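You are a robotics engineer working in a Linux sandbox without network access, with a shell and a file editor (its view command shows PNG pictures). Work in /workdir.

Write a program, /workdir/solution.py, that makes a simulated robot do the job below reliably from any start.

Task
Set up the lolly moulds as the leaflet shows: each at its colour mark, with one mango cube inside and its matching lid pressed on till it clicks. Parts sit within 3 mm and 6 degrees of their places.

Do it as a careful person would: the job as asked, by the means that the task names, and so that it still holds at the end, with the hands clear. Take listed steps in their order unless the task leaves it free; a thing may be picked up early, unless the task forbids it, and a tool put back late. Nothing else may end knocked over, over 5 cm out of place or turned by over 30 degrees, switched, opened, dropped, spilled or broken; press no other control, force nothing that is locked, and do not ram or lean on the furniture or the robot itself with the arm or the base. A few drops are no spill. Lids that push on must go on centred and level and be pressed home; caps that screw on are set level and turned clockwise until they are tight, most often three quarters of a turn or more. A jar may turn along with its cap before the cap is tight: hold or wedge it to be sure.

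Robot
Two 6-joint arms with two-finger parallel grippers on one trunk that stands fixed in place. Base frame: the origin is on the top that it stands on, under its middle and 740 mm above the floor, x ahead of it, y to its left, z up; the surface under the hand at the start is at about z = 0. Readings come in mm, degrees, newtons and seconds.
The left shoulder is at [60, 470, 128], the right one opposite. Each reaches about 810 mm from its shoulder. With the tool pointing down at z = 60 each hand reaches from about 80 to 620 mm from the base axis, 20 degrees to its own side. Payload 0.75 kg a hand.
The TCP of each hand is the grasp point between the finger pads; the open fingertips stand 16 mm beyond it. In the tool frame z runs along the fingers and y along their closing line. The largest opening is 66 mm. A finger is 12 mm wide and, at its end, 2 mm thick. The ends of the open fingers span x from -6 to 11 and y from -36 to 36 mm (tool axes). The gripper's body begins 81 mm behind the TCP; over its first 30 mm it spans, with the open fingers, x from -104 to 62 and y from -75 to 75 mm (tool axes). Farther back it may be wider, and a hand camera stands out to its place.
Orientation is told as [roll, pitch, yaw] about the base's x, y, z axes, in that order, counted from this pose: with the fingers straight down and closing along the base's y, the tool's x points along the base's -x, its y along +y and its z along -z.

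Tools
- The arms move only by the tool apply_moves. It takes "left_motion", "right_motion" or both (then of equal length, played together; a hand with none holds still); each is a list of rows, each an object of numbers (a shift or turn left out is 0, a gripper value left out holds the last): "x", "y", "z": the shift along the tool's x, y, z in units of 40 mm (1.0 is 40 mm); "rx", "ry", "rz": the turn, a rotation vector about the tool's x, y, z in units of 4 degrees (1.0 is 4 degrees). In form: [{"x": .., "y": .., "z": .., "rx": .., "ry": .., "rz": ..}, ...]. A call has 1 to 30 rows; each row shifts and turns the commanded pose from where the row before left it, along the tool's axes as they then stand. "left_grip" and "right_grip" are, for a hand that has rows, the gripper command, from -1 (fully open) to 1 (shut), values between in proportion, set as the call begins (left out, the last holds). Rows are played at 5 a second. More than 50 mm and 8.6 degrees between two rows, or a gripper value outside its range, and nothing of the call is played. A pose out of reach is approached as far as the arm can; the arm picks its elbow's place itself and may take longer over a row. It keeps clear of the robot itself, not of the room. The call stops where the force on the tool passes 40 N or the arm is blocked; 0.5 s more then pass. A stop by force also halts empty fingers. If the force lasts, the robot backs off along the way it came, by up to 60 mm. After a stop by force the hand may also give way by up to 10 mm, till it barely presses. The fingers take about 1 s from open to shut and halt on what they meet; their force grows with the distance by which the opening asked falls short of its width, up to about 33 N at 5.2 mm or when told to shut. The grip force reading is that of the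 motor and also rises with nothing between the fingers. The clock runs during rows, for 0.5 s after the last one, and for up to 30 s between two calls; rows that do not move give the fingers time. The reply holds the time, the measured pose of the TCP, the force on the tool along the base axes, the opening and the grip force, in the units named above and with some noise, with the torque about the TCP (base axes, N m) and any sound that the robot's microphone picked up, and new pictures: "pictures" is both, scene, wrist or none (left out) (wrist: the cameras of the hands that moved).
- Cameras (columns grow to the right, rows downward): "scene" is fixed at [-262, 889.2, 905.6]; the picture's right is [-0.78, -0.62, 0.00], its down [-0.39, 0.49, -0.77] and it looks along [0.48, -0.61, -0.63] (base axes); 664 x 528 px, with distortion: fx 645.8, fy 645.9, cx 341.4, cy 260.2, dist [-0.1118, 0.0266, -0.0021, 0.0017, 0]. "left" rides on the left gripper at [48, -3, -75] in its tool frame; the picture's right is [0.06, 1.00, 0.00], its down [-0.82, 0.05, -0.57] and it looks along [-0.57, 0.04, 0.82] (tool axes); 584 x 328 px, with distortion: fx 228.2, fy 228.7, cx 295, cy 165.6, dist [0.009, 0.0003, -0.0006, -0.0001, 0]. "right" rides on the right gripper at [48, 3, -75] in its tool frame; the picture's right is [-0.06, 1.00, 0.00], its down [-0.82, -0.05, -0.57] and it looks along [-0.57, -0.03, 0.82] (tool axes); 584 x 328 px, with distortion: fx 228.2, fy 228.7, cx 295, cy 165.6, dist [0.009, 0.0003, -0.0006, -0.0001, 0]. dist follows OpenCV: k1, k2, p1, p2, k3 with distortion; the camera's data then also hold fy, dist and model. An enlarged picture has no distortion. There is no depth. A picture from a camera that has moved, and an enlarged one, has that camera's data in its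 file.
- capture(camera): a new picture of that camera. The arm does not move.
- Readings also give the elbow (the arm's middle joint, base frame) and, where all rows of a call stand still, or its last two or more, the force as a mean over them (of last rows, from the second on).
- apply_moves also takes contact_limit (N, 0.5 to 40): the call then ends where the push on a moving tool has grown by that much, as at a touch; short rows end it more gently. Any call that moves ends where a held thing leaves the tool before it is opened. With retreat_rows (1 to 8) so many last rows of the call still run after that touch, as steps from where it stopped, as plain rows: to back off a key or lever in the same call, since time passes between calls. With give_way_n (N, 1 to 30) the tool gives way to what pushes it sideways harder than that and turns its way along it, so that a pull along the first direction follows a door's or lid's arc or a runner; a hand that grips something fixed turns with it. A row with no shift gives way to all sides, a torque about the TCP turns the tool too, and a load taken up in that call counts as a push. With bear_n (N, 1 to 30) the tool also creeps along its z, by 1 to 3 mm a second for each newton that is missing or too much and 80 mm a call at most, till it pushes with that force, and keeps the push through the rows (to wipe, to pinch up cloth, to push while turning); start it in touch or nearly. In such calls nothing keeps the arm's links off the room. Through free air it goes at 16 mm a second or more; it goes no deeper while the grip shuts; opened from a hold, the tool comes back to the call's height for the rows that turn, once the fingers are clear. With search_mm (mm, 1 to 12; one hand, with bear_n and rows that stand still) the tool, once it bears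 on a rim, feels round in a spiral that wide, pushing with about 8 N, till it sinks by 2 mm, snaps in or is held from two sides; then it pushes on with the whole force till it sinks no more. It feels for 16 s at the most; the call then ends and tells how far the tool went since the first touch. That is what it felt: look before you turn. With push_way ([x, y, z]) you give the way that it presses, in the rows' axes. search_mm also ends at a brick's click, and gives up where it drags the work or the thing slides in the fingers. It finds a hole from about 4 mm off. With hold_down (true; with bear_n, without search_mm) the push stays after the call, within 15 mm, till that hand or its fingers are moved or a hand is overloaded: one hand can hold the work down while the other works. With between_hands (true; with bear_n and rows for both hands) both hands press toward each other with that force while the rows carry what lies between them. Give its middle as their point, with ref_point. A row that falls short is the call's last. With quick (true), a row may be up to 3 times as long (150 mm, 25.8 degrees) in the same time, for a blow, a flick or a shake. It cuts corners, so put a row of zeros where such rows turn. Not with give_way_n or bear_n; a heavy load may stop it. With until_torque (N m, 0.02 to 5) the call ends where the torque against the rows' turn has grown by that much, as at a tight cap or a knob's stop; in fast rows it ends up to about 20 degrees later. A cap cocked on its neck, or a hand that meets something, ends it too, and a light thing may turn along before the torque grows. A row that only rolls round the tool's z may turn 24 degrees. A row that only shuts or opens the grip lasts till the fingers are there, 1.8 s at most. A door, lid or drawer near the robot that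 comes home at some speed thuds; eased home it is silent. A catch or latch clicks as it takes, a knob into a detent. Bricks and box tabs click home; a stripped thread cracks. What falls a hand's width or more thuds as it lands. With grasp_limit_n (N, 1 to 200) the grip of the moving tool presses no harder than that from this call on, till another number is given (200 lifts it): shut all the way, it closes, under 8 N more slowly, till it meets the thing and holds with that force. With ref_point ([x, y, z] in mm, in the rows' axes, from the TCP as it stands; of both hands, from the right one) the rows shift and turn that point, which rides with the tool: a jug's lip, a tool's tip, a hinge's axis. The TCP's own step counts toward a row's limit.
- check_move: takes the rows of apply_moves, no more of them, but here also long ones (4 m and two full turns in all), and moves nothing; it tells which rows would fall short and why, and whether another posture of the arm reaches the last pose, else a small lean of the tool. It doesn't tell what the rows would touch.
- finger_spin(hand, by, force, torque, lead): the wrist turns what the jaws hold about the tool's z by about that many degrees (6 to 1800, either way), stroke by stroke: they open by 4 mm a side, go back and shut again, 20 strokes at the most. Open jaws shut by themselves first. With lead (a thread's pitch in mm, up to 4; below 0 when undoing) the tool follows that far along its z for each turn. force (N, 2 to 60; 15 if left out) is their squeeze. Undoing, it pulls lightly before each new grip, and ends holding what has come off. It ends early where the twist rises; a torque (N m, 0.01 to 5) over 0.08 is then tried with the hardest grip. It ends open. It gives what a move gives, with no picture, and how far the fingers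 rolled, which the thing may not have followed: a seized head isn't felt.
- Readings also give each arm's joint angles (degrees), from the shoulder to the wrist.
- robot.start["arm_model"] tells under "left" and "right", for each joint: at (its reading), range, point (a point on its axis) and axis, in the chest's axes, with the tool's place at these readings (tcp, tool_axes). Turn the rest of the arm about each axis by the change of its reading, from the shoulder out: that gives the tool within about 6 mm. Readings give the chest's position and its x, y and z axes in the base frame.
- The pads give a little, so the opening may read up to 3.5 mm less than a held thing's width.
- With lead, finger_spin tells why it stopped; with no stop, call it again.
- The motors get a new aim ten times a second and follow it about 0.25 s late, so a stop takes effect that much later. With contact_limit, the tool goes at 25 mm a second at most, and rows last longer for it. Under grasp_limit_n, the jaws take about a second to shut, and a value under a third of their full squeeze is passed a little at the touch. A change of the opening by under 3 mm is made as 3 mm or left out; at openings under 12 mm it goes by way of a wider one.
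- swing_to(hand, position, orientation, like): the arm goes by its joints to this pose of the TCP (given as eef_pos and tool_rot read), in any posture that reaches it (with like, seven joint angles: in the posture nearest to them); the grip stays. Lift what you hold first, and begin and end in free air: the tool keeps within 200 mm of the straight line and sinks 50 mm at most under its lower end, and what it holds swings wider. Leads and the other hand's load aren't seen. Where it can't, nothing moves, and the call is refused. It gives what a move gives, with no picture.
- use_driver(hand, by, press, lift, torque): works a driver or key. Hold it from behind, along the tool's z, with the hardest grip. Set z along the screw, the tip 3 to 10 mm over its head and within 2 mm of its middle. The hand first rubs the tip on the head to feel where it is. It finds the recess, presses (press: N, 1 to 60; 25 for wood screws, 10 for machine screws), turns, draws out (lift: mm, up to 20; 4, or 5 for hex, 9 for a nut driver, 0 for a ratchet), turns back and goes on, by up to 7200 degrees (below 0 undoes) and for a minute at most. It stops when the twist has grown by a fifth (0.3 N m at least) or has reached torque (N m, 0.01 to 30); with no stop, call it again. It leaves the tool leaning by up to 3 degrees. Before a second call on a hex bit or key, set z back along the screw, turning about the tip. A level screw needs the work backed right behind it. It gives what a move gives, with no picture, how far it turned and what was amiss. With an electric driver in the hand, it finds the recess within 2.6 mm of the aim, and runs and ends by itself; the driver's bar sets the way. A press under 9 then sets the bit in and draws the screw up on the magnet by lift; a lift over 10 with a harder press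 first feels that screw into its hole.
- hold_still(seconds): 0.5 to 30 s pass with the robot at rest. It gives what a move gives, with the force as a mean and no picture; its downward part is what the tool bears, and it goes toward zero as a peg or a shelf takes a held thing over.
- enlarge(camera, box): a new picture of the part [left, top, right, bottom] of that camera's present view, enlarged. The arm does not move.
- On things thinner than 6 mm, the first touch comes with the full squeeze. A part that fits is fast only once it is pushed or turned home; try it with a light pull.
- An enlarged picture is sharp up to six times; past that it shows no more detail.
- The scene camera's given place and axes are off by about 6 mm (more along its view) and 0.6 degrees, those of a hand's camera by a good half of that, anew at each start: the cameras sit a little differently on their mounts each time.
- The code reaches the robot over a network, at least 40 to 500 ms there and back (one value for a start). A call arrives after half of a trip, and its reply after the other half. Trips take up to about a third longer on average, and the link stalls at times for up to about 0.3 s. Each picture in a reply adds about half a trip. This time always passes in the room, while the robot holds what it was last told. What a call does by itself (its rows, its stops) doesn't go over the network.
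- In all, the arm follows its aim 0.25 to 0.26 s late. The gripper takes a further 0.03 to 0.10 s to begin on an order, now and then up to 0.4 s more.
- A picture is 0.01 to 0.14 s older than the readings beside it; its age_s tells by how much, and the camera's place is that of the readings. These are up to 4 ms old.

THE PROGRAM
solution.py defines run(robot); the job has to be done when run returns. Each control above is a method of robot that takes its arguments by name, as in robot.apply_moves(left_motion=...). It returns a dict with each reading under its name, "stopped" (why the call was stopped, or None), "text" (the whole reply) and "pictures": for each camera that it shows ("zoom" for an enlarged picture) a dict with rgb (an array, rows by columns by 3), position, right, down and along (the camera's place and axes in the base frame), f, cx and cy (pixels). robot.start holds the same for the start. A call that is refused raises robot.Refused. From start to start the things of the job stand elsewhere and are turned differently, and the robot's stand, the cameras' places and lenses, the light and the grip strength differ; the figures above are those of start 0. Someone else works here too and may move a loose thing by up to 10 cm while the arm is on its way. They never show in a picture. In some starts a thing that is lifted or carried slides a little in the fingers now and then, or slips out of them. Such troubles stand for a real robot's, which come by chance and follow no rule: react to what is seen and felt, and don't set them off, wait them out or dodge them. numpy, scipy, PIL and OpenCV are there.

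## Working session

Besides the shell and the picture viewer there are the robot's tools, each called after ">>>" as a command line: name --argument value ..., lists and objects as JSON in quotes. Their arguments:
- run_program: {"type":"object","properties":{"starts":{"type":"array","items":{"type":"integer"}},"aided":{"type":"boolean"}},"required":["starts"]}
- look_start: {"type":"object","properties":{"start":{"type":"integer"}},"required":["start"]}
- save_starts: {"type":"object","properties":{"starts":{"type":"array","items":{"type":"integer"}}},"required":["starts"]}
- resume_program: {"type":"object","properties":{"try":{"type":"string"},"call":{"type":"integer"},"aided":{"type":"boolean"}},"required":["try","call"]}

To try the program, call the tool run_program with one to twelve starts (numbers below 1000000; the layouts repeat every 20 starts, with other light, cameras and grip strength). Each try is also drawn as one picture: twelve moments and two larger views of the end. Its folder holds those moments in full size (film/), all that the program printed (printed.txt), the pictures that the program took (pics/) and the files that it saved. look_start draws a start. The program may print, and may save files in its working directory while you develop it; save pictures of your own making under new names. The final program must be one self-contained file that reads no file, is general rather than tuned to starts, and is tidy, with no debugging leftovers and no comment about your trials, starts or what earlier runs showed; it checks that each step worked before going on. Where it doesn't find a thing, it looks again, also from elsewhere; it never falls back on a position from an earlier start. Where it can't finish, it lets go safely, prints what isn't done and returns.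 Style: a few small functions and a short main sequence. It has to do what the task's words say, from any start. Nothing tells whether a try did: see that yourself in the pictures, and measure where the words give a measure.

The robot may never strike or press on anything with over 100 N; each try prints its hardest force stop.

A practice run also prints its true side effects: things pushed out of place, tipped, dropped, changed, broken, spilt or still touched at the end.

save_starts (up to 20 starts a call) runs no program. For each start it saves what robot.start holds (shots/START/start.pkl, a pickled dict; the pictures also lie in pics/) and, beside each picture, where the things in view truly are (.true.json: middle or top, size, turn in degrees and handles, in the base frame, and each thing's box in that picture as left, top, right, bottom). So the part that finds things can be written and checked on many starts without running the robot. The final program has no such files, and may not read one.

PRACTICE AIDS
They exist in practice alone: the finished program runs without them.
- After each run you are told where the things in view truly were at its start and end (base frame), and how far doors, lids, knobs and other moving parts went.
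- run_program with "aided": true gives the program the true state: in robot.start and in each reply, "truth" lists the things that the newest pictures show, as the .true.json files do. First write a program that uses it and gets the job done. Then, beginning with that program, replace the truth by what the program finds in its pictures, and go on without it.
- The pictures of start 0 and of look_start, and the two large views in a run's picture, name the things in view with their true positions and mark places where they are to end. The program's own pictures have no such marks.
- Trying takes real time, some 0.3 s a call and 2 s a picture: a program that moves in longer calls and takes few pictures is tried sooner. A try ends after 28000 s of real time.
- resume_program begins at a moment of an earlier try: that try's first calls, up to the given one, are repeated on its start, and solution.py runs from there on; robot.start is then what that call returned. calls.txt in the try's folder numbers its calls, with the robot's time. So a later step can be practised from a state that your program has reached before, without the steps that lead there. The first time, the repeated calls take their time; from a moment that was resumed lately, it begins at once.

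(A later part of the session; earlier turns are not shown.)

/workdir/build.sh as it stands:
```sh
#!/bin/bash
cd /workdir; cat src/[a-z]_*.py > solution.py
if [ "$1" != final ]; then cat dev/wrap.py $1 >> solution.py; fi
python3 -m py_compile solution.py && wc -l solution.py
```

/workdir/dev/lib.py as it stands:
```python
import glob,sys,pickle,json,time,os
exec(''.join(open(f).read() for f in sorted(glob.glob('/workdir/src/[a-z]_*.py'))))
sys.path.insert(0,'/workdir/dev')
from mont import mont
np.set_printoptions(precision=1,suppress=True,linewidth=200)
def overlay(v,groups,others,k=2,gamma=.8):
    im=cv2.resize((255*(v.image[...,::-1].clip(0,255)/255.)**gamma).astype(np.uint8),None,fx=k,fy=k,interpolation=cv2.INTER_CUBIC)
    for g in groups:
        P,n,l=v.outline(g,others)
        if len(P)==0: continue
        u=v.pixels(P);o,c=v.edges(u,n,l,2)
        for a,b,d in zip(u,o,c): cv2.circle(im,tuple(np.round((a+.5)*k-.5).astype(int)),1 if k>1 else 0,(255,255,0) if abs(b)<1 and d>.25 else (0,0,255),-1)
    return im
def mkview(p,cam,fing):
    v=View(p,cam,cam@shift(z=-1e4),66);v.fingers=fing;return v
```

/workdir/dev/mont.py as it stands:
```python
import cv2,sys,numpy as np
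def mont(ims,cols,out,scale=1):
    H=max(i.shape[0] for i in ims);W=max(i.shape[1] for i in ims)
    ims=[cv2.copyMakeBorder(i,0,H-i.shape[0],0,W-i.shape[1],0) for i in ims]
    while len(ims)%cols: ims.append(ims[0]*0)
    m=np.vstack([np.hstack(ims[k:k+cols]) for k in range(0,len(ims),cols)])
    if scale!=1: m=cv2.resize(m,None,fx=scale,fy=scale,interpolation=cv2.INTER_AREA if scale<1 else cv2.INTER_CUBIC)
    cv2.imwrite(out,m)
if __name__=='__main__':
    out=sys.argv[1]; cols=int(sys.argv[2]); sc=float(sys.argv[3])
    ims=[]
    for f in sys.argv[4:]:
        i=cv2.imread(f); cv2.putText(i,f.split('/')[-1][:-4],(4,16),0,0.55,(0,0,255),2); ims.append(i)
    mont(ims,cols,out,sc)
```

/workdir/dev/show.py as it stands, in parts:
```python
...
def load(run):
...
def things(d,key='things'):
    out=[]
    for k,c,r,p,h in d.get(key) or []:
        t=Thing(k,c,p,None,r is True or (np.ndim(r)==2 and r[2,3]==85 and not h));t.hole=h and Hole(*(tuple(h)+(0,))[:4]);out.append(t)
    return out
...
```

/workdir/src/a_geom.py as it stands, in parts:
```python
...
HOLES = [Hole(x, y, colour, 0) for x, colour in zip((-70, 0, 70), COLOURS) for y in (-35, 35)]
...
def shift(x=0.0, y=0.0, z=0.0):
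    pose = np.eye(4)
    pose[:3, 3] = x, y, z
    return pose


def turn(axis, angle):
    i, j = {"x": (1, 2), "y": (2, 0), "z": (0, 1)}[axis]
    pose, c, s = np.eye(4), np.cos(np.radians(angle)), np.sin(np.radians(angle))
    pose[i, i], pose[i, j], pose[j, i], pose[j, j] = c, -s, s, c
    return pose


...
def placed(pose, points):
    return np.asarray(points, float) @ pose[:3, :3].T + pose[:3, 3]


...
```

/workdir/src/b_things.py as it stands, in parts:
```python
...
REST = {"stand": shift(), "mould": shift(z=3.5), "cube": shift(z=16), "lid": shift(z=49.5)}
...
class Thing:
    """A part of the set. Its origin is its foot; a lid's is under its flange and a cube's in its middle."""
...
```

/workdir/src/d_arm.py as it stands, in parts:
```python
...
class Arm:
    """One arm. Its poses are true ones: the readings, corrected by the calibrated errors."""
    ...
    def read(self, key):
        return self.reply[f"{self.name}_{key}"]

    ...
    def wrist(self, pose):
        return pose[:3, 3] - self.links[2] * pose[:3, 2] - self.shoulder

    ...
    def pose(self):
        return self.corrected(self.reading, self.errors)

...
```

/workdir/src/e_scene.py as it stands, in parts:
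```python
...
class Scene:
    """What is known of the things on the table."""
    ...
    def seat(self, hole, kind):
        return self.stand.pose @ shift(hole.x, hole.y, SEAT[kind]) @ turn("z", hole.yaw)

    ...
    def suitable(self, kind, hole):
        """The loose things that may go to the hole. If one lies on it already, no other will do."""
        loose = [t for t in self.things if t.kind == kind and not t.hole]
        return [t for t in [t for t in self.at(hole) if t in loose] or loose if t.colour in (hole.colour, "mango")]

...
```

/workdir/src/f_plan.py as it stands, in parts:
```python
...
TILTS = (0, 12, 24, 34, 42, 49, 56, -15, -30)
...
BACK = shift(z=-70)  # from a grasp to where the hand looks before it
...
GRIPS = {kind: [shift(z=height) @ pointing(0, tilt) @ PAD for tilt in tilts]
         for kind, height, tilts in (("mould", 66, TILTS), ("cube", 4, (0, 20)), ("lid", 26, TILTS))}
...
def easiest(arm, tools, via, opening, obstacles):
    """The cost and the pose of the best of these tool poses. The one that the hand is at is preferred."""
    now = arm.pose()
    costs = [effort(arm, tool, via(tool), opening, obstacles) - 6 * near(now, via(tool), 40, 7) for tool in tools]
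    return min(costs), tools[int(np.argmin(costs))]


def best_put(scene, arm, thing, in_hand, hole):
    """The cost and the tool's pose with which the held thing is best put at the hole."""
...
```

View /workdir/runs/028_start311/film.png

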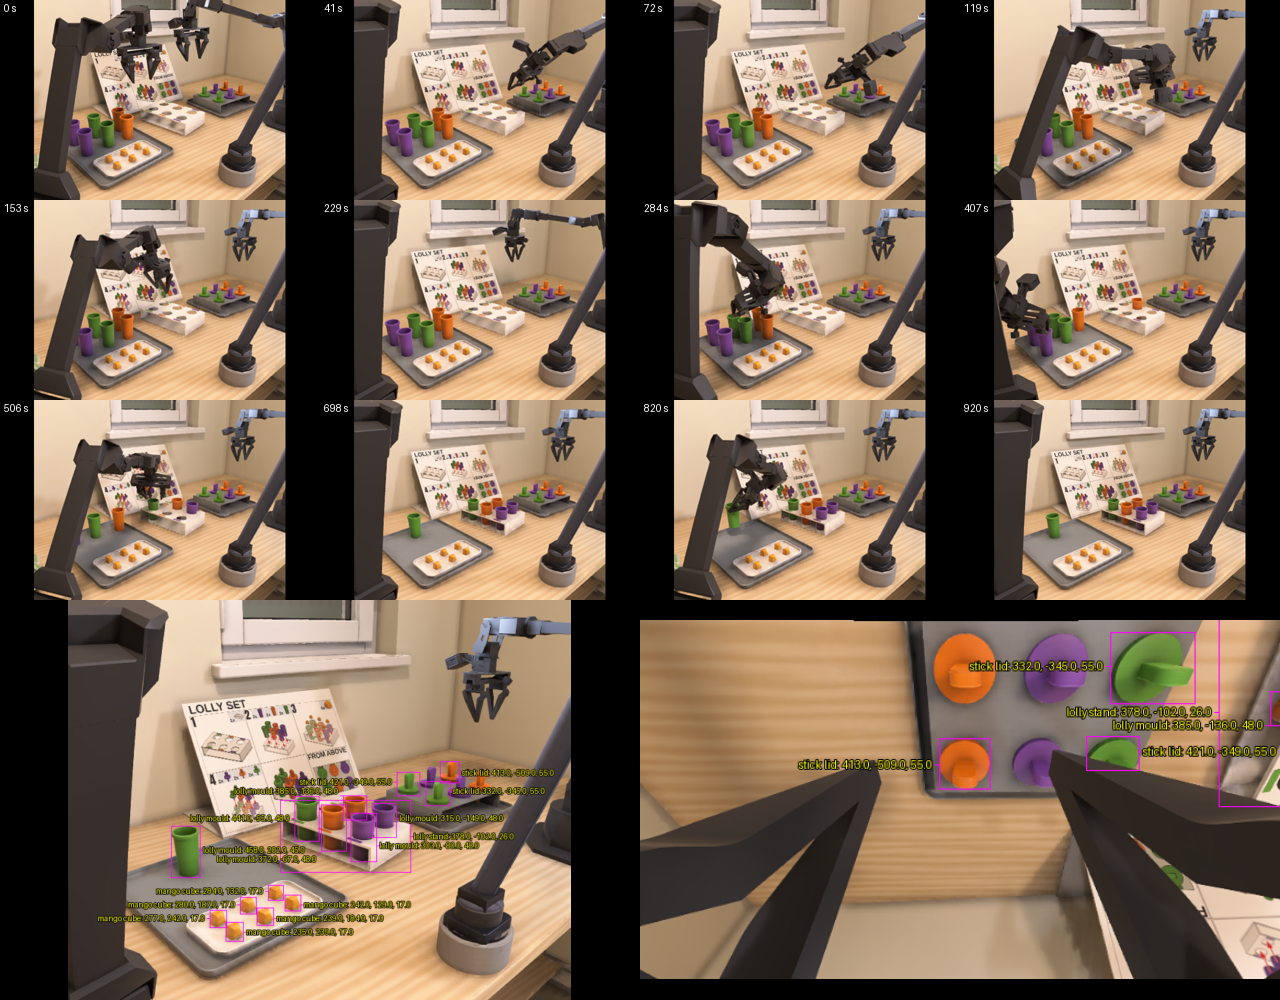

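```bash
cd /workdir && ls runs/028_start311 && ls runs/028_start311/pics | wc -l && cat runs/028_start311/printed.txt | head; sed -n 1,5p runs/028_start311/calls.txt | cut -c1-300; wc -l runs/028_start311/calls.txt; cat dev/wrap.py; cat dev/lg.sh; cat dev/show.py
```

```text
calls.txt
film
film.png
pics
printed.txt
solution.py
214
Not done: the moulds at these marks, and the steps after them: green.
1 4.3 s apply_moves
2 8.6 s apply_moves
3 9.8 s hold_still
4 10.0 s capture
5 13.0 s apply_moves
528 runs/028_start311/calls.txt


# ======== dev tracing (not part of the final program)
import pickle as _pk, time as _time, traceback as _tb
np.set_printoptions(precision=1, suppress=True, linewidth=250)
_LOG = open("log.txt", "w"); _VIEWS = []; _S = {"calls": 0}
def _log(*a):
    print(f"[{_S['calls']}]", *a, file=_LOG, flush=True)
def _fmt(x):
    if isinstance(x, Thing): return f"{x.colour[0]}{x.kind}@{x.middle().round()}"
    if isinstance(x, Arm): return x.name
    if isinstance(x, np.ndarray) and x.shape == (4, 4): return f"<{x[:3,3]} az{heading(-x[:,0]):.0f} t{180-lean(x):.0f}>"
    if isinstance(x, (Scene, View)): return ""
    if isinstance(x, Hole): return f"H{x.x},{x.y},{x.colour[0]},{x.yaw}"
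    if isinstance(x, (tuple, list)): return "(" + " ".join(_fmt(y) for y in x) + ")"
    if isinstance(x, float): return f"{x:.2f}"
    return str(x)
def _trace(name):
    f = globals().get(name)
    if f is None: return
    def g(*a, **k):
        r = f(*a, **k); _log(name, _fmt([x for x in a if not isinstance(x, (list, Scene, View))]), "->", _fmt(r)); return r
    globals()[name] = g
for _n in ("calibrate", "approach", "take", "aim", "put", "press", "feel", "drop", "check", "next_place", "let_go"): _trace(_n)
_adj = adjust
def adjust(arms, shots, stand):
    r = _adj(arms, shots, stand)
    if len(shots) >= 17: _log("adjust", len(shots), r.max().round(1), unscrew(stand.pose))
    return r
_mh = measure_held
def measure_held(scene, arm, view, *a):
    b = arm.in_hand; r = _mh(scene, arm, view, *a); d = arm.in_hand
    if not arm.held: _log("held LOST"); return r
    m = placed(inv(arm.held.pose), arm.held.middle())
    _log("held", r, "moved in tool axes", placed(d, m) - placed(b, m), unscrew(d @ inv(b))[3:]); return r
_loc = Scene.locate
def _locate(self, view, thing, *a, **k):
    b = thing.pose; r = _loc(self, view, thing, *a, **k)
    if thing.kind == "stand" and thing in self.things: _log("stand", r, (thing.pose - b)[:3, 3], round(unscrew(thing.pose @ inv(b))[5], 2))
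    return r
Scene.locate = _locate
_upd = Scene.update
def _update(self, view, *a, **k):
    b = {t: t.middle() for t in self.things}; _upd(self, view, *a, **k)
    ch = ["-" + _fmt(t) for t in b if t not in self.things] + ["+" + _fmt(t) for t in self.things if t not in b]
    ch += [f"~{_fmt(t)}{t.middle()-b[t]}" for t in self.things if t in b and norm(t.middle() - b[t]) > 3]
    if ch: _log("update", *ch)
Scene.update = _update
_se = search
def search(scene, arms, kind):
    c = _S["calls"]; r = _se(scene, arms, kind)
    if c != _S["calls"]: _log("search", kind, "looks", (_S["calls"] - c) // 3, "->", r)
    return r
_co = View.contents
def _contents(self, m): r = _co(self, m); _log("contents", m.colour, round(r, 3)); return r
View.contents = _contents
_vi = View.__init__
def _vinit(self, picture, *a): _vi(self, picture, *a); self.picture = picture
View.__init__ = _vinit
_put = put
def put(arm, tool, *a):
    _S["goal"] = tool
    try: return _put(arm, tool, *a)
    finally: _S.pop("goal")
_touch = Arm.touch
def _touchw(self, tool): _touch(self, tool); _log("touched", self.offset(_S["goal"]), self.read("ft_force")[2])
Arm.touch = _touchw
_look = Arm.look
def _snap():
    if _VIEWS and "scene" in _S: _VIEWS[-1]["things"] = [(t.kind, t.colour, t.laid, t.pose, t.hole and tuple(t.hole)) for t in _S["scene"].things]
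def _lookw(self):
    v = _look(self)
    if len(_VIEWS) > 420: raise RuntimeError("too many looks")
    _VIEWS.append(dict(call=_S["calls"], arm=self.name, picture={k: x for k, x in v.picture.items() if k != "rgb"}, camera=v.camera, tool=self.pose(), width=self.read("width"), in_hand=self.in_hand if self.held else None, truth=_S.get("truth"), tag=_S.pop("tag", None), reading=self.reading))
    _snap(); _VIEWS[-1]["before"] = _VIEWS[-1].get("things"); _S["fresh"] = True
    _log("look", len(_VIEWS) - 1, self.name, _fmt(self.pose())); return v
Arm.look = _lookw
_play = Arm.play
def _playw(self, rows, grip=None, **o):
    if _S.pop("fresh", 0): _snap()
    r = _play(self, rows, grip, **o); p = self.reply
    extra = [l for l in p["text"].split("\n") if not l.startswith(("left", "right", "chest", "t:")) and l.strip()]
    where = _fmt(self.pose())
    if "goal" in _S: where = f"d{((self.pose() - _S['goal']) @ self.in_hand)[:3, 3]} r{unscrew(self.pose() @ inv(_S['goal']))[3:]}"
    _log(f"  {self.name[0]} n{len(rows)} {where} F{np.array(self.read('ft_force'))} w{self.read('width')}/{self.read('gripper_force')}", "" if grip is None else f"g{grip:.0f}", {k: _fmt(x) for k, x in o.items()} or "", "STOP " + p["stopped"] if p["stopped"] else "", *extra)
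    return r
Arm.play = _playw
_si = Scene.__init__
def _sinit(self, *a): _si(self, *a); _S["scene"] = self
Scene.__init__ = _sinit
_ai = Arm.__init__
def _ainit(self, *a): _ai(self, *a); _S[self.name] = self
Arm.__init__ = _ainit
_run = run
class _Robot:
    def __init__(self, r): self._r = r
    def __getattr__(self, n):
        if n in ("apply_moves", "hold_still"): _S["calls"] += 1
        return getattr(self._r, n)
    def capture(self, **k):
        _S["calls"] += 1; p = self._r.capture(**k); _S["truth"] = p.get("truth")
        for t in _S["truth"] or []:
            if t["name"] == "lolly stand" and (t["centre"][:2], t["yaw"]) != _S.get("st"): _S["st"] = (t["centre"][:2], t["yaw"]); _log("TRUE stand", *_S["st"])
        return p
def run(robot):
    robot = _Robot(robot)
    t0 = _time.time(); c0 = _time.process_time()
    try: _run(robot)
    except Exception: _log(_tb.format_exc()); print(_tb.format_exc()[-600:])
    try: _snap(); _pk.dump(dict(fixed=1, views=_VIEWS, errors={n: _S[n].errors for n in ("left", "right")}), open("views.pkl", "wb"))
    except Exception as e: print("pickle", e)
    import re as _re
    _L = open("log.txt").read(); _n = lambda p: len(_re.findall(p, _L))
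    print({k: v for k, v in dict(stop=_n("STOP"), take=_n("take.*False"), put=_n("put.*False"), held=_n("held False"), lost=_n("held LOST"), stand=_n("stand False"), check=_n("check.*-> False"), aim=_n("aim.*None"), appr=_n("approach.*None"), thud=_n("thud"), touch=_n("touched"), press=_n("press.*False"), relay=_n(r"put.*H\S+,\w,[1-9]")).items() if v})
    print(f"calls {_S['calls']} looks {len(_VIEWS)} real {_time.time()-t0:.0f} cpu {_time.process_time()-c0:.0f}")
#!/bin/bash
# lg.sh run from to
awk -F'[][]' -v a=$2 -v b=$3 '$2>=a && $2<=b' /workdir/runs/$1/log.txt | sed -E 's/(left|right) joints allow[^]]*\]//; s/  +/ /g; s/grasp_limit_n/lim/' | cut -c1-${4:-190}
# show.py run out cols scale look... : overlays of what the program believed after each look
exec(open('/workdir/dev/lib.py').read())
def load(run):
    D=pickle.load(open(f'/workdir/runs/{run}/views.pkl','rb'))
    fs=[f for f in sorted(glob.glob(f'/workdir/runs/{run}/pics/*.png'),key=lambda f:int(os.path.basename(f).split('_')[0])) if not os.path.basename(f).startswith('000') and f.endswith(('left.png','right.png'))]
    for d,f in zip(D['views'],fs[-len(D['views']):]): d['file']=f
    for n in ('left','right'):
        V=[d for d in D['views'] if d['arm']==n and 'reading' in d]
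        if not V or 'fixed' in D: continue
        st=pickle.load(open(f'/workdir/shots/{int(run.split("start")[1])%20}/start.pkl','rb'));p=st['pictures'][n]
        rd=frame(Rotation.from_euler('xyz',st[n+'_tool_rot'],degrees=True).as_matrix(),st[n+'_eef_pos'])@pointing(0,0)
        m=inv(rd)@frame(Rotation.from_matrix(np.c_[p['right'],p['down'],p['along']]).as_matrix(),p['position'])
        D['mount',n]=m
        for d in V: d['stale']=d['tool'];d['tool']=d['camera']@inv(m@screw(D['errors'][n][9:]))
    return D
def view(d):
    return View(dict(d['picture'],rgb=np.ascontiguousarray(cv2.imread(d['file'])[...,::-1])),d['camera'],d['tool'],d['width'])
def things(d,key='things'):
    out=[]
    for k,c,r,p,h in d.get(key) or []:
        t=Thing(k,c,p,None,r is True or (np.ndim(r)==2 and r[2,3]==85 and not h));t.hole=h and Hole(*(tuple(h)+(0,))[:4]);out.append(t)
    return out
if __name__=='__main__':
    D=load(sys.argv[1]);ims=[]
    for a in sys.argv[4:]:
        d=D['views'][int(a.rstrip('r'))];v=view(d);T=things(d)
        im=overlay(v,[[t] for t in T] if not a.endswith('r') else [],T,2);cv2.putText(im,a,(6,40),0,1.2,(0,0,255),3);ims.append(im)
    mont(ims,int(sys.argv[2]),'/tmp/z.png',float(sys.argv[3]))
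```

```bash
cd /workdir && cat dev/lib.py; ls dev; ls shots | tr '\n' ' '; python3 - <<'E'
import json,glob
print(open(glob.glob('/workdir/shots/11/pics/*scene*.true.json')[0]).read()[:1500])
E
```

```text
import glob,sys,pickle,json,time,os
exec(''.join(open(f).read() for f in sorted(glob.glob('/workdir/src/[a-z]_*.py'))))
sys.path.insert(0,'/workdir/dev')
from mont import mont
np.set_printoptions(precision=1,suppress=True,linewidth=200)
def overlay(v,groups,others,k=2,gamma=.8):
    im=cv2.resize((255*(v.image[...,::-1].clip(0,255)/255.)**gamma).astype(np.uint8),None,fx=k,fy=k,interpolation=cv2.INTER_CUBIC)
    for g in groups:
        P,n,l=v.outline(g,others)
        if len(P)==0: continue
        u=v.pixels(P);o,c=v.edges(u,n,l,2)
        for a,b,d in zip(u,o,c): cv2.circle(im,tuple(np.round((a+.5)*k-.5).astype(int)),1 if k>1 else 0,(255,255,0) if abs(b)<1 and d>.25 else (0,0,255),-1)
    return im
def mkview(p,cam,fing):
    v=View(p,cam,cam@shift(z=-1e4),66);v.fingers=fing;return v
a1.py
a2.py
ab.py
base.py
budget.py
calall.py
calan.py
checkall.py
chk2.py
cont.py
cover.py
crop.py
cubepics.py
e1.py
falseall.py
falsean.py
feel.py
feelsim.py
fitfeel.py
heldall.py
heldscan.py
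kin.py
lg.sh
lib.py
lidcheck.py
light.py
mont.py
mouldput.py
pix.py
pixplot.py
plan_all.py
probe.py
probe2.py
probefit.py
show.py
sightall.py
slides.py
standall.py
standan.py
standdisc.py
standvar.py
sum.sh
tintan.py
touches.py
vis.py
vis0.py
why.py
wrap.py
0 1 10 100 101 102 103 104 105 106 107 108 109 11 110 111 112 113 114 115 116 117 118 119 12 120 121 122 123 124 125 126 127 128 129 13 130 131 132 133 134 135 136 137 138 139 14 140 141 142 143 144 145 146 147 148 149 15 150 151 152 153 154 155 156 157 158 159 16 160 161 162 163 164 165 166 167 168 169 17 170 171 172 173 174 175 176 177 18 19 2 3 4 44 5 51 6 7 8 9 {"time_s": 0.0, "things": [{"name": "lolly stand", "centre": [378.0, -102.0, 26.0], "size": [224.0, 140.0, 52.0], "yaw": -169.0, "tilt": 0, "foot_top_z": [0.0, 52.0], "box": [286, 244, 409, 329]}, {"name": "lolly mould", "centre": [371.0, 194.0, 45.0], "size": [48.0, 48.0, 82.0], "yaw": -86.0, "tilt": 0, "foot_top_z": [4.0, 86.0], "box": [214, 307, 241, 354]}, {"name": "mango cube", "centre": [235.0, 239.0, 17.0], "size": [22.0, 19.0, 20.0], "yaw": -86.0, "tilt": 3, "foot_top_z": [7.0, 28.0], "box": [240, 384, 254, 400]}, {"name": "lolly mould", "centre": [456.0, 199.0, 45.0], "size": [48.0, 48.0, 82.0], "yaw": -86.0, "tilt": 0, "foot_top_z": [4.0, 86.0], "box": [190, 288, 216, 334]}, {"name": "mango cube", "centre": [277.0, 242.0, 17.0], "size": [22.0, 19.0, 20.0], "yaw": -86.0, "tilt": 3, "foot_top_z": [7.0, 28.0], "box": [226, 373, 240, 388]}, {"name": "lolly mould", "centre": [376.0, 114.0, 45.0], "size": [48.0, 48.0, 82.0], "yaw": -86.0, "tilt": 0, "foot_top_z": [4.0, 86.0], "box": [249, 291, 274, 337]}, {"name": "mango cube", "centre": [238.0, 184.0, 17.0], "size": [22.0, 19.0, 20.0], "yaw": -86.0, "tilt": 3, "foot_top_z": [7.0, 28.0], "box": [265, 371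, 279, 385]}, {"name": "lolly mould", "centre": [449.0, 105.0, 45.0], "size": [48.0, 48.0, 82.0], "yaw": 173.0, "tilt": 0, "foot_top_z": [4.0, 86.0], "box": [233, 273, 258, 318]}, {"name": "mango cube", "centre": [280.0, 187.0, 17.0], "size": [22.0, 19.0, 20.0], "yaw": -86.0, "tilt": 3, "foot_top_z": [7.0, 28.0], "box": [2
```

```bash
cd /workdir && cat dev/plan_all.py; cat > /tmp/r.py <<'E'
exec(open('/workdir/dev/lib.py').read())
for s in list(range(20))+[111,131,151,171,51]:
    st=pickle.load(open(f'/workdir/shots/{s}/start.pkl','rb'))
    T=json.load(open(glob.glob(f'/workdir/shots/{s}/pics/*scene*.true.json')[0]))['things']
    class R: start=st
    arms=[Arm(R,'left'),Arm(R,'right')]
    S=[t for t in T if t['name']=='lolly stand'][0]
    P=shift(*S['centre'][:2])@turn('z',S['yaw'])
    H=placed(P,[(h.x,h.y,0) for h in HOLES])[:,:2]
    dl=norm(H-arms[0].shoulder[:2],axis=1);dr=norm(H-arms[1].shoulder[:2],axis=1)
    M=np.array([t['centre'][:2] for t in T if t['name']=='lolly mould']);C=np.array([t['centre'][:2] for t in T if t['name']=='mango cube']);L=np.array([t['centre'][:2] for t in T if t['name']=='stick lid'])
    f=lambda X,i:np.sort(norm(X-arms[i].shoulder[:2],axis=1)).round()
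    print(s,S['centre'][:2],S['yaw'],'farL',np.sort(dl)[-2:].round(),'farR',dr.max().round(),'mould R',f(M,1)[:2],'cube R',f(C,1)[:2],'lid L',f(L,0)[:1],'lid R',f(L,1)[-1:],arms[0].shoulder,arms[0].links)
E
python3 /tmp/r.py
```

```text
exec(open('/workdir/dev/lib.py').read())
class R: pass
def world(s):
    r=R();r.start=pickle.load(open(f'/workdir/shots/{s}/start.pkl','rb'));arms=[Arm(r,'left'),Arm(r,'right')];sc=Scene()
    tr=json.load(open(f'/workdir/shots/{s}/pics/000_scene.true.json'))['things']
    mk=lambda k,c,x,y,yaw:sc.things.append(Thing(k,c,RESTS[k][0],shift(x,y)@turn('z',yaw)@RESTS[k][0]))
    st=[t for t in tr if t['name']=='lolly stand'][0];mk('stand','white',*st['centre'][:2],st['yaw'])
    ms=sorted([t for t in tr if t['name']=='lolly mould'],key=lambda t:t['centre'][1])
    for t,c in zip(ms,('orange','orange','green','green','purple','purple')): mk('mould',c,*t['centre'][:2],0)
    for t in tr:
        if t['name']=='mango cube': mk('cube','mango',*t['centre'][:2],t['yaw'])
    ls=sorted([t for t in tr if t['name']=='stick lid'],key=lambda t:-t['centre'][1])
    yaw=ls[0]['yaw'];d=np.array([np.cos(np.radians(yaw)),np.sin(np.radians(yaw))]);d*=-np.sign(d[1]);o=np.array(ls[0]['centre'][:2]);e=np.array([-d[1],d[0]])
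    e*=1 if o[0]<355 else -1
    for i,c in enumerate(('green','purple','orange')):
        for j in (0,1): mk('lid',c,*(o+80*i*d+90*j*e),yaw)
    return sc,arms,len(ms)
if __name__=='__main__':
  for s in map(int,sys.argv[1:]):
    sc,arms,n=world(s)
    out=[];t0=time.time()
    for kind,arm in (('mould',arms[0]),('cube',arms[0]),('lid',arms[1])):
        out.append('|')
        for hole in sorted(HOLES,key=lambda h:-norm(sc.seat(h,kind)[:3,3]-arm.shoulder)):
          for _ in range(3):
            pl=next_place(sc,arms,hole) if kind=='lid' else hole
            c,p=best_take(sc,arms,sc.suitable(kind,pl),pl)
            if p is None: out.append('NONE');break
            a,t,tool,g=p;c2,tp=best_put(sc,a,t,inv(g),pl)
            out.append(f"{a.name[0] if a is not arm else ''}{180-lean(tp):.0f}:{c:.0f}{'>' if pl!=hole else ''}");t.pose=sc.seat(pl,kind)
            if pl==hole: t.hole=hole;break
    print(s,n,f'{time.time()-t0:.0f}s',*out,flush=True)
0 [348.0, 36.0] -126.0 farL [554. 580.] farR 656.0 mould R [789. 815.] cube R [769. 780.] lid L [728.] lid R [420.] [ 60.  469.9 128. ] [305.9 300.  199.7]
1 [352.0, 3.0] 162.0 farL [586. 627.] farR 609.0 mould R [789. 828.] cube R [769. 780.] lid L [726.] lid R [441.] [ 60.  470.  127.9] [305.9 300.  199.8]
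2 [354.0, 0.0] 15.0 farL [588. 611.] farR 630.0 mould R [752. 826.] cube R [735. 745.] lid L [765.] lid R [412.] [ 59.9 470.  128. ] [305.9 300.  199.7]
3 [337.0, -68.0] 3.0 farL [637. 668.] farR 560.0 mould R [699. 742.] cube R [672. 685.] lid L [811.] lid R [406.] [ 60.1 470.1 128. ] [305.9 299.9 199.7]
4 [377.0, -56.0] -159.0 farL [649. 664.] farR 599.0 mould R [699. 739.] cube R [672. 685.] lid L [820.] lid R [403.] [ 60.1 470.  127.9] [305.9 300.  199.7]
5 [326.0, -56.0] -3.0 farL [620. 656.] farR 559.0 mould R [713. 765.] cube R [682. 697.] lid L [799.] lid R [400.] [ 60.  470.1 128.1] [305.9 300.  199.7]
6 [274.0, -114.0] -149.0 farL [656. 672.] farR 494.0 mould R [623. 664.] cube R [604. 615.] lid L [859.] lid R [303.] [ 60.1 470.  128.1] [305.9 300.  199.7]
7 [357.0, -18.0] -5.0 farL [600. 642.] farR 607.0 mould R [758. 798.] cube R [736. 748.] lid L [777.] lid R [414.] [ 59.9 470.1 127.9] [305.9 299.9 199.7]
8 [375.0, 45.0] 81.0 farL [558. 603.] farR 682.0 mould R [789. 851.] cube R [769. 780.] lid L [724.] lid R [433.] [ 60.2 469.8 128.1] [305.9 300.  199.7]
9 [367.0, -72.0] -87.0 farL [673. 701.] farR 579.0 mould R [710. 754.] cube R [681. 695.] lid L [797.] lid R [399.] [ 60.  469.9 127.9] [305.9 299.9 199.7]
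10 [347.0, -76.0] -10.0 farL [645. 688.] farR 552.0 mould R [744. 785.] cube R [721. 733.] lid L [786.] lid R [387.] [ 60.  469.9 128. ] [305.9 300.  199.7]
11 [378.0, -102.0] -169.0 farL [688. 712.] farR 563.0 mould R [664. 694.] cube R [626. 642.] lid L [859.] lid R [381.] [ 59.9 470.1 128. ] [305.9 300.  199.7]
12 [381.0, 7.0] 17.0 farL [597. 621.] farR 651.0 mould R [801. 841.] cube R [778. 790.] lid L [720.] lid R [364.] [ 60.  470.2 128.1] [305.9 300.  199.7]
13 [280.0, -102.0] 133.0 farL [667. 691.] farR 485.0 mould R [678. 704.] cube R [660. 723.] lid L [813.] lid R [321.] [ 60.  469.9 127.9] [305.9 300.  199.7]
14 [390.0, 37.0] -95.0 farL [577. 620.] farR 683.0 mould R [789. 827.] cube R [769. 780.] lid L [728.] lid R [436.] [ 60.1 470.1 127.8] [305.8 300.  199.7]
15 [412.0, -20.0] 96.0 farL [650. 682.] farR 646.0 mould R [744. 798.] cube R [720. 733.] lid L [768.] lid R [413.] [ 60.  470.1 127.8] [305.9 300.  199.7]
16 [362.0, -119.0] -84.0 farL [717. 740.] farR 537.0 mould R [648. 695.] cube R [616. 630.] lid L [842.] lid R [381.] [ 60.  470.  128.1] [305.8 300.  199.7]
17 [394.0, -58.0] -79.0 farL [680. 703.] farR 603.0 mould R [692. 732.] cube R [666. 679.] lid L [810.] lid R [381.] [ 59.8 470.2 128. ] [305.9 300.  199.8]
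18 [325.0, -12.0] 143.0 farL [603. 628.] farR 576.0 mould R [794. 839.] cube R [763. 778.] lid L [735.] lid R [434.] [ 60.  470.1 127.8] [305.8 299.9 199.7]
19 [273.0, -72.0] -57.0 farL [646. 658.] farR 518.0 mould R [677. 710.] cube R [660. 670.] lid L [794.] lid R [344.] [ 59.9 470.1 128. ] [305.9 300.  199.7]
111 [378.0, -102.0] -169.0 farL [688. 712.] farR 563.0 mould R [664. 694.] cube R [626. 642.] lid L [859.] lid R [382.] [ 60.1 470.  128.1] [305.9 300.  199.7]
131 [378.0, -102.0] -169.0 farL [688. 712.] farR 563.0 mould R [664. 694.] cube R [626. 642.] lid L [859.] lid R [381.] [ 60.  469.9 128. ] [305.8 300.  199.7]
151 [378.0, -102.0] -169.0 farL [688. 712.] farR 563.0 mould R [664. 694.] cube R [626. 642.] lid L [859.] lid R [381.] [ 60.1 470.1 128.1] [305.9 299.9 199.7]
171 [378.0, -102.0] -169.0 farL [688. 712.] farR 563.0 mould R [664. 694.] cube R [626. 642.] lid L [859.] lid R [382.] [ 60.  470.  128.2] [305.8 300.  199.7]
51 [378.0, -102.0] -169.0 farL [688. 712.] farR 563.0 mould R [664. 694.] cube R [626. 642.] lid L [859.] lid R [382.] [ 60.  470.1 128. ] [305.9 300.  199.7]
```

```bash
cd /workdir && cat > dev/world.py <<'E'
exec(open('/workdir/dev/lib.py').read())
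class R: pass
def world(s,stand=None,dtray=(0,0),dlids=(0,0),order=('orange','green','purple')):
    r=R();r.start=pickle.load(open(f'/workdir/shots/{s}/start.pkl','rb'));arms=[Arm(r,'left'),Arm(r,'right')]
    tr=json.load(open(f'/workdir/shots/{s}/pics/000_scene.true.json'))['things']
    new=lambda k,c,x,y,yaw:Thing(k,c,shift(x,y)@turn('z',yaw)@REST[k])
    st=[t for t in tr if t['name']=='lolly stand'][0]
    sc=Scene(new('stand','white',*(stand or (*st['centre'][:2],st['yaw']))))
    mk=lambda *a:sc.things.append(new(*a))
    ms=sorted([t for t in tr if t['name']=='lolly mould'],key=lambda t:t['centre'][1])
    for t,c in zip(ms,np.repeat(order,2)): mk('mould',str(c),*np.add(t['centre'][:2],dtray),0)
    for t in tr:
        if t['name']=='mango cube': mk('cube','mango',*np.add(t['centre'][:2],dtray),t['yaw'])
    ls=sorted([t for t in tr if t['name']=='stick lid'],key=lambda t:-t['centre'][1])
    yaw=ls[0]['yaw'];d=np.array([np.cos(np.radians(yaw)),np.sin(np.radians(yaw))]);d*=-np.sign(d[1]);o=np.array(ls[0]['centre'][:2]);e=np.array([-d[1],d[0]])
    e*=-1 if np.dot(e,np.mean([l['centre'][:2] for l in ls],0)-o)<0 else 1
    for i,c in enumerate(('green','purple','orange')):
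        for j in (0,1): mk('lid',c,*(o+dlids+80*i*d+90*j*e),yaw)
    return sc,arms
E
cat > /tmp/r.py <<'E'
exec(open('/workdir/dev/world.py').read())
sc,arms=world(11)
hole=max(HOLES,key=lambda h:norm(sc.seat(h,'mould')[:3,3]-arms[0].shoulder));print(hole,sc.seat(hole,'mould')[:3,3])
def table():
  for arm in arms:
    for tilt,grip in zip(TILTS,GRIPS['mould']):
        row=[]
        for thing in sc.suitable('mould',hole):
            row.append(easiest(arm,[thing.pose@turn('z',y)@grip for y in range(0,360,15)],lambda t:t@BACK,62,[t for t in sc.things if t is not thing])[0])
        c,tp=best_put(sc,arm,thing,inv(grip),hole)
        print(arm.name,tilt,np.round(row),round(c,1),norm(arm.wrist(tp)).round(),norm(arm.wrist(shift(z=72)@tp)).round())
table()
print('others placed')
for h in HOLES:
    if h!=hole:
        t=sorted(sc.suitable('mould',h),key=lambda t:t.pose[0,3])[0];t.pose=sc.seat(h,'mould');t.hole=h
table()
E
python3 /tmp/r.py
```

```text
Hole(x=-70, y=35, colour='green', yaw=0) [ 453.4 -123.     7. ]
left 0 [0. 0.] inf 726.0 745.0
left 12 [3. 3.] inf 743.0 761.0
left 24 [7. 7.] inf 759.0 775.0
left 34 [11. 11.] inf 772.0 786.0
left 42 [14. 44.] inf 781.0 794.0
left 49 [17. inf] 14.4 566.0 581.0
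left 56 [19. inf] 16.3 548.0 561.0
left -15 [4. 5.] inf 707.0 725.0
left -30 [ 9. 10.] inf 689.0 705.0
right 0 [inf inf] 0.0 550.0 574.0
right 12 [inf inf] 3.0 508.0 533.0
right 24 [inf inf] 6.0 464.0 490.0
right 34 [inf inf] 8.5 429.0 454.0
right 42 [inf inf] 12.8 407.0 431.0
right 49 [113.  inf] 16.2 554.0 570.0
right 56 [inf inf] 18.2 556.0 569.0
right -15 [inf inf] 6.1 548.0 571.0
right -30 [inf inf] 10.1 550.0 570.0
others placed
left 0 [0.] inf 726.0 745.0
left 12 [3.] inf 743.0 761.0
left 24 [6.] inf 759.0 775.0
left 34 [9.] inf 772.0 786.0
left 42 [14.] inf 781.0 794.0
left 49 [16.] 98.3 579.0 593.0
left 56 [18.] 81.1 562.0 575.0
left -15 [5.] inf 707.0 725.0
left -30 [10.] inf 689.0 705.0
right 0 [inf] 0.4 550.0 574.0
right 12 [inf] 3.8 509.0 534.0
right 24 [inf] 6.0 464.0 490.0
right 34 [inf] 10.8 447.0 472.0
right 42 [inf] 14.1 482.0 502.0
right 49 [inf] 16.3 474.0 491.0
right 56 [inf] 20.1 467.0 482.0
right -15 [inf] 6.8 547.0 570.0
right -30 [inf] 11.8 495.0 517.0
```

```bash
cd /workdir && ./build.sh
```

```text
1139 solution.py
```

>>> run_program --starts '[311]'

```text
start 311: the program ran to its end; ended at 1325 s after 785 calls; force stops 0; side effects: none; picture: runs/029_start311/film.png
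truly, at the start (base frame, mm): lolly stand middle [378.0, -102.0, 26.0], turned -169.0 degrees; lolly mould middle [371.0, 194.0, 45.0], turned -86.0 degrees; mango cube middle [235.0, 239.0, 17.0], turned -86.0 degrees; lolly mould middle [456.0, 199.0, 45.0], turned -86.0 degrees; mango cube middle [277.0, 242.0, 17.0], turned -86.0 degrees; lolly mould middle [376.0, 114.0, 45.0], turned -86.0 degrees; mango cube middle [238.0, 184.0, 17.0], turned -86.0 degrees; lolly mould middle [449.0, 105.0, 45.0], turned 173.0 degrees; mango cube middle [280.0, 187.0, 17.0], turned -86.0 degrees; lolly mould middle [365.0, 273.0, 45.0], turned -86.0 degrees; mango cube middle [242.0, 129.0, 17.0], turned -86.0 degrees; lolly mould middle [450.0, 279.0, 45.0], turned -86.0 degrees; mango cube middle [284.0, 132.0, 17.0], turned -86.0 degrees; stick lid middle [421.0, -349.0, 55.0], turned -93.0 degrees; stick lid middle [332.0, -345.0, 55.0], turned -93.0 degrees; stick lid middle [413.0, -509.0, 55.0], turned -93.0 degrees
truly, at the end (base frame, mm): lolly stand middle [379.0, -102.0, 26.0], turned -169.0 degrees; lolly mould middle [455.0, -123.0, 48.0], turned -149.0 degrees; lolly mould middle [442.0, -54.0, 48.0], turned -98.0 degrees; lolly mould middle [386.0, -136.0, 48.0], turned -99.0 degrees; mango cube middle [374.0, -68.0, 20.0], turned -89.0 degrees; lolly mould middle [373.0, -67.0, 48.0], turned 155.0 degrees; mango cube middle [301.0, -82.0, 20.0], turned 102.0 degrees; lolly mould middle [302.0, -80.0, 48.0], turned -120.0 degrees; mango cube middle [319.0, -149.0, 20.0], turned 170.0 degrees; lolly mould middle [316.0, -148.0, 48.0], turned -74.0 degrees; stick lid middle [455.0, -123.0, 89.0], turned -169.0 degrees; stick lid middle [442.0, -54.0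, 89.0], turned -169.0 degrees; stick lid middle [386.0, -136.0, 89.0], turned 11.0 degrees; stick lid middle [373.0, -67.0, 89.0], turned 10.0 degrees; stick lid middle [316.0, -148.0, 89.0], turned -170.0 degrees; stick lid middle [302.0, -80.0, 89.0], turned -169.0 degrees
{'touch': 6}
calls 785 looks 122 real 1055 cpu 70
```

```bash
cd /workdir/runs/028_start311 && ls pics | head -12; cat pics/$(ls pics | grep json | sed -n 8p); echo; python3 - <<'E'
import json,glob,os,numpy as np
calls=[l.split() for l in open('calls.txt')]
caps=[c for c in calls if c[3]=='capture']
fs=sorted([f for f in glob.glob('pics/*.json') if not os.path.basename(f).startswith('000')],key=lambda f:int(os.path.basename(f).split('_')[0]))
print(len(caps),len(fs))
for i,(c,f) in enumerate(zip(caps,fs)):
    j=json.load(open(f))
    p=j.get('position');a=j.get('along')
    print(i,c[0],c[1],os.path.basename(f),np.round(p),np.round(a,2))
E
```

```text
000_left.json
000_left.png
000_right.json
000_right.png
000_scene.json
000_scene.png
005_right.json
005_right.png
009_right.json
009_right.png
013_right.json
013_right.png
{"position": [377.8, -214.0, 265.6], "right": [0.9984, -0.0562, -0.0032], "down": [-0.0558, -0.9808, -0.1865], "along": [0.0074, 0.1864, -0.9825], "f": 228.2, "cx": 295.0, "cy": 165.6, "fy": 228.7, "dist": [0.009, 0.0003, -0.0006, -0.0001, 0], "model": "radial", "age_s": 0.042}
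104 104
0 4 10.0 005_right.json [287. -75. 303.] [ 0.32  0.47 -0.82]
1 7 14.4 009_right.json [ 347. -124.  250.] [ 0.38  0.42 -0.82]
2 10 20.6 013_right.json [291. -64. 250.] [ 0.67 -0.25 -0.7 ]
3 13 27.7 017_right.json [ 375. -103.  267.] [-0.   -0.33 -0.95]
4 16 32.8 021_right.json [ 378. -214.  266.] [ 0.01  0.19 -0.98]
5 20 43.4 026_right.json [ 199. -153.  194.] [ 0.93  0.34 -0.15]
6 23 54.7 030_right.json [ 347. -224.  222.] [ 0.2   0.85 -0.48]
7 26 60.0 034_right.json [ 412. -170.  243.] [-0.3   0.65 -0.7 ]
8 29 67.2 038_right.json [ 363. -102.  261.] [-0.32 -0.01 -0.95]
9 32 73.4 042_right.json [ 258. -118.  266.] [ 0.18  0.09 -0.98]
10 36 84.3 047_right.json [ 251. -240.  188.] [ 0.65  0.76 -0.04]
11 40 96.2 053_left.json [286.  46. 253.] [ 0.31 -0.48 -0.82]
12 43 104.5 057_left.json [376.  60. 238.] [-0.46 -0.52 -0.72]
13 46 113.8 061_left.json [356. -37. 250.] [-0.36  0.12 -0.93]
14 49 120.6 065_left.json [286. -57. 256.] [ 0.14 -0.05 -0.99]
15 52 130.2 069_left.json [384.  80. 191.] [-0.   -0.98 -0.18]
16 55 138.7 073_left.json [274. -31. 225.] [ 0.76 -0.38 -0.52]
17 58 145.6 077_left.json [260. -12. 238.] [ 0.67  0.19 -0.72]
18 61 153.7 081_left.json [354. -37. 255.] [-0.    0.37 -0.93]
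19 64 160.0 084_left.json [407.  12. 260.] [-0.1  -0.15 -0.98]
20 68 173.0 089_left.json [290.  66. 184.] [ 0.53 -0.84 -0.12]
21 72 188.4 094_right.json [ 298. -192.  301.] [ 0.43  0.42 -0.8 ]
22 75 194.1 098_right.json [ 420. -189.  303.] [ 0.5   0.34 -0.8 ]
23 78 201.1 101_right.json [274. -64. 303.] [ 0.33  0.51 -0.79]
24 81 207.5 105_right.json [ 352. -118.  304.] [ 0.42  0.44 -0.79]
25 84 213.5 108_right.json [ 171. -206.  304.] [ 0.28  0.54 -0.79]
26 87 218.5 112_right.json [173. -37. 302.] [ 0.2   0.57 -0.79]
27 90 224.5 115_right.json [ 288. -350.  302.] [ 0.56  0.25 -0.79]
28 93 229.2 119_right.json [ 427. -340.  301.] [ 0.58  0.17 -0.8 ]
29 97 237.7 123_left.json [304. 216. 307.] [ 0.39 -0.36 -0.85]
30 101 246.1 128_right.json [ 165. -360.  302.] [ 0.46  0.39 -0.8 ]
31 105 256.7 133_left.json [242. 187. 117.] [0.97 0.22 0.05]
32 108 261.4 136_left.json [326. 169. 136.] [ 0.94  0.32 -0.11]
33 111 264.6 139_left.json [327. 172. 135.] [ 0.94  0.33 -0.1 ]
34 114 267.7 142_left.json [326. 172. 136.] [ 0.94  0.33 -0.1 ]
35 117 270.6 146_left.json [327. 172. 137.] [ 0.94  0.33 -0.1 ]
36 120 273.6 149_left.json [327. 171. 137.] [ 0.94  0.32 -0.1 ]
37 123 276.8 152_left.json [327. 172. 136.] [ 0.94  0.33 -0.1 ]
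38 126 279.7 155_left.json [326. 171. 136.] [ 0.94  0.32 -0.11]
39 129 282.7 158_left.json [326. 172. 136.] [ 0.94  0.33 -0.1 ]
40 132 285.8 162_left.json [326. 172. 135.] [ 0.94  0.33 -0.1 ]
41 135 288.8 165_left.json [326. 172. 135.] [ 0.94  0.33 -0.1 ]
42 138 291.9 168_left.json [327. 173. 138.] [ 0.94  0.32 -0.09]
43 141 294.9 171_left.json [327. 170. 137.] [ 0.94  0.32 -0.1 ]
44 144 297.8 174_left.json [326. 171. 136.] [ 0.94  0.32 -0.1 ]
45 147 300.7 178_left.json [326. 172. 135.] [ 0.94  0.32 -0.1 ]
46 150 303.7 181_left.json [326. 172. 135.] [ 0.94  0.33 -0.1 ]
47 153 306.7 184_left.json [328. 171. 136.] [ 0.94  0.33 -0.1 ]
48 156 309.7 187_left.json [327. 172. 136.] [ 0.94  0.32 -0.1 ]
49 159 312.7 190_left.json [326. 173. 134.] [ 0.94  0.33 -0.1 ]
50 162 315.7 193_left.json [327. 172. 136.] [ 0.94  0.33 -0.1 ]
51 165 318.7 197_left.json [327. 171. 137.] [ 0.94  0.32 -0.1 ]
52 168 321.8 200_left.json [327. 172. 136.] [ 0.94  0.33 -0.1 ]
53 171 324.8 203_left.json [326. 172. 136.] [ 0.94  0.33 -0.1 ]
54 174 327.8 206_left.json [326. 172. 136.] [ 0.94  0.33 -0.1 ]
55 179 343.3 212_right.json [317.  11. 170.] [ 0.46  0.82 -0.33]
56 183 347.6 216_right.json [318.  30. 148.] [ 0.45  0.84 -0.31]
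57 191 356.8 224_right.json [328.  48. 154.] [ 0.44  0.83 -0.33]
58 194 362.9 228_right.json [ 310. -188.  194.] [ 0.73  0.61 -0.31]
59 211 387.5 246_right.json [ 377. -132.  252.] [ 0.05 -0.06 -1.  ]
60 215 398.6 250_left.json [416. 411. 153.] [ 0.27 -0.94 -0.22]
61 218 404.0 253_left.json [283. 377. 154.] [ 0.61 -0.75 -0.23]
62 222 408.4 258_left.json [308. 370. 131.] [ 0.52 -0.82 -0.23]
63 230 417.7 266_left.json [319. 350. 146.] [ 0.52 -0.82 -0.23]
64 233 424.8 269_left.json [301.  59. 282.] [ 0.26 -0.46 -0.85]
65 252 456.7 290_right.json [ 306. -145.  245.] [ 0.07 -0.08 -0.99]
66 256 466.7 294_left.json [293. 220. 172.] [ 0.91 -0.12 -0.39]
67 260 471.1 298_left.json [304. 214. 143.] [ 0.92 -0.13 -0.38]
68 268 480.4 307_left.json [326. 207. 156.] [ 0.91 -0.13 -0.38]
69 271 486.3 310_left.json [284.  58. 293.] [ 0.38 -0.39 -0.84]
70 290 518.0 330_left.json [444. -45. 254.] [-0.06  0.08 -0.99]
71 294 528.0 334_left.json [379. 184. 188.] [ 0.61 -0.57 -0.55]
72 298 532.0 338_left.json [395. 178. 162.] [ 0.56 -0.62 -0.55]
73 306 541.1 347_left.json [406. 164. 168.] [ 0.57 -0.62 -0.55]
74 309 546.4 350_left.json [342.   4. 204.] [ 0.39 -0.74 -0.55]
75 326 574.6 368_left.json [380. -60. 252.] [-0.06  0.09 -0.99]
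76 329 581.8 371_left.json [354. 320. 193.] [ 0.79 -0.27 -0.55]
77 333 585.9 375_left.json [374. 324. 160.] [ 0.75 -0.36 -0.55]
78 341 595.1 384_left.json [387. 316. 172.] [ 0.75 -0.36 -0.55]
79 344 601.7 387_left.json [280.  -7. 190.] [ 0.39 -0.72 -0.57]
80 358 617.2 401_left.json [278.  -7. 202.] [ 0.38 -0.74 -0.56]
81 377 646.3 421_left.json [311. -74. 252.] [-0.05  0.1  -0.99]
82 380 654.1 424_left.json [394.  70. 121.] [0.42 0.91 0.02]
83 384 658.2 428_left.json [394. 105. 102.] [0.52 0.86 0.03]
84 392 667.0 437_left.json [412. 130. 124.] [0.51 0.86 0.03]
85 405 693.3 450_right.json [ 446. -121.  250.] [ 0.05 -0.08 -1.  ]
86 409 703.0 455_left.json [426. 215. 306.] [ 0.46 -0.28 -0.85]
87 413 713.5 459_left.json [384.  78. 120.] [0.49 0.87 0.04]
88 417 717.7 463_left.json [394. 105. 103.] [0.52 0.85 0.03]
89 425 727.2 471_left.json [411. 129. 122.] [0.53 0.85 0.03]
90 429 738.1 476_left.json [310.  66. 273.] [ 0.13 -0.53 -0.84]
91 445 763.3 492_left.json [310.  66. 273.] [ 0.12 -0.54 -0.83]
92 458 791.0 506_right.json [ 443. -115.  244.] [ 0.05 -0.07 -1.  ]
93 462 801.0 510_left.json [427. 213. 306.] [ 0.45 -0.28 -0.85]
94 465 808.4 513_left.json [376.  87. 122.] [0.56 0.83 0.03]
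95 469 812.4 517_left.json [400. 102. 103.] [0.48 0.88 0.03]
96 477 821.3 526_left.json [418. 130. 123.] [0.49 0.87 0.04]
97 490 846.9 539_right.json [ 443. -116.  243.] [ 0.05 -0.08 -1.  ]
98 494 856.9 543_left.json [428. 211. 302.] [ 0.45 -0.27 -0.85]
99 498 867.2 548_left.json [393.  77. 122.] [0.45 0.89 0.03]
100 502 871.3 552_left.json [399. 105. 103.] [0.49 0.87 0.03]
101 510 880.7 560_left.json [418. 129. 126.] [0.49 0.87 0.03]
102 523 906.3 573_right.json [ 446. -118.  244.] [ 0.05 -0.07 -1.  ]
103 527 916.2 578_left.json [425. 211. 300.] [ 0.45 -0.27 -0.85]
```

```bash
cd /workdir/runs/028_start311 && python3 - <<'E'
import sys;sys.path.insert(0,'/workdir/dev')
from mont import mont
import cv2
ims=[]
for n in ('123_left','133_left','136_left','162_left','424_left','428_left','437_left','476_left'):
    im=cv2.imread(f'pics/{n}.png');cv2.putText(im,n,(6,24),0,.8,(0,0,255),2);ims.append(im)
mont(ims,2,'/tmp/z.png',1.0)
E
```

```text
(no output)
```

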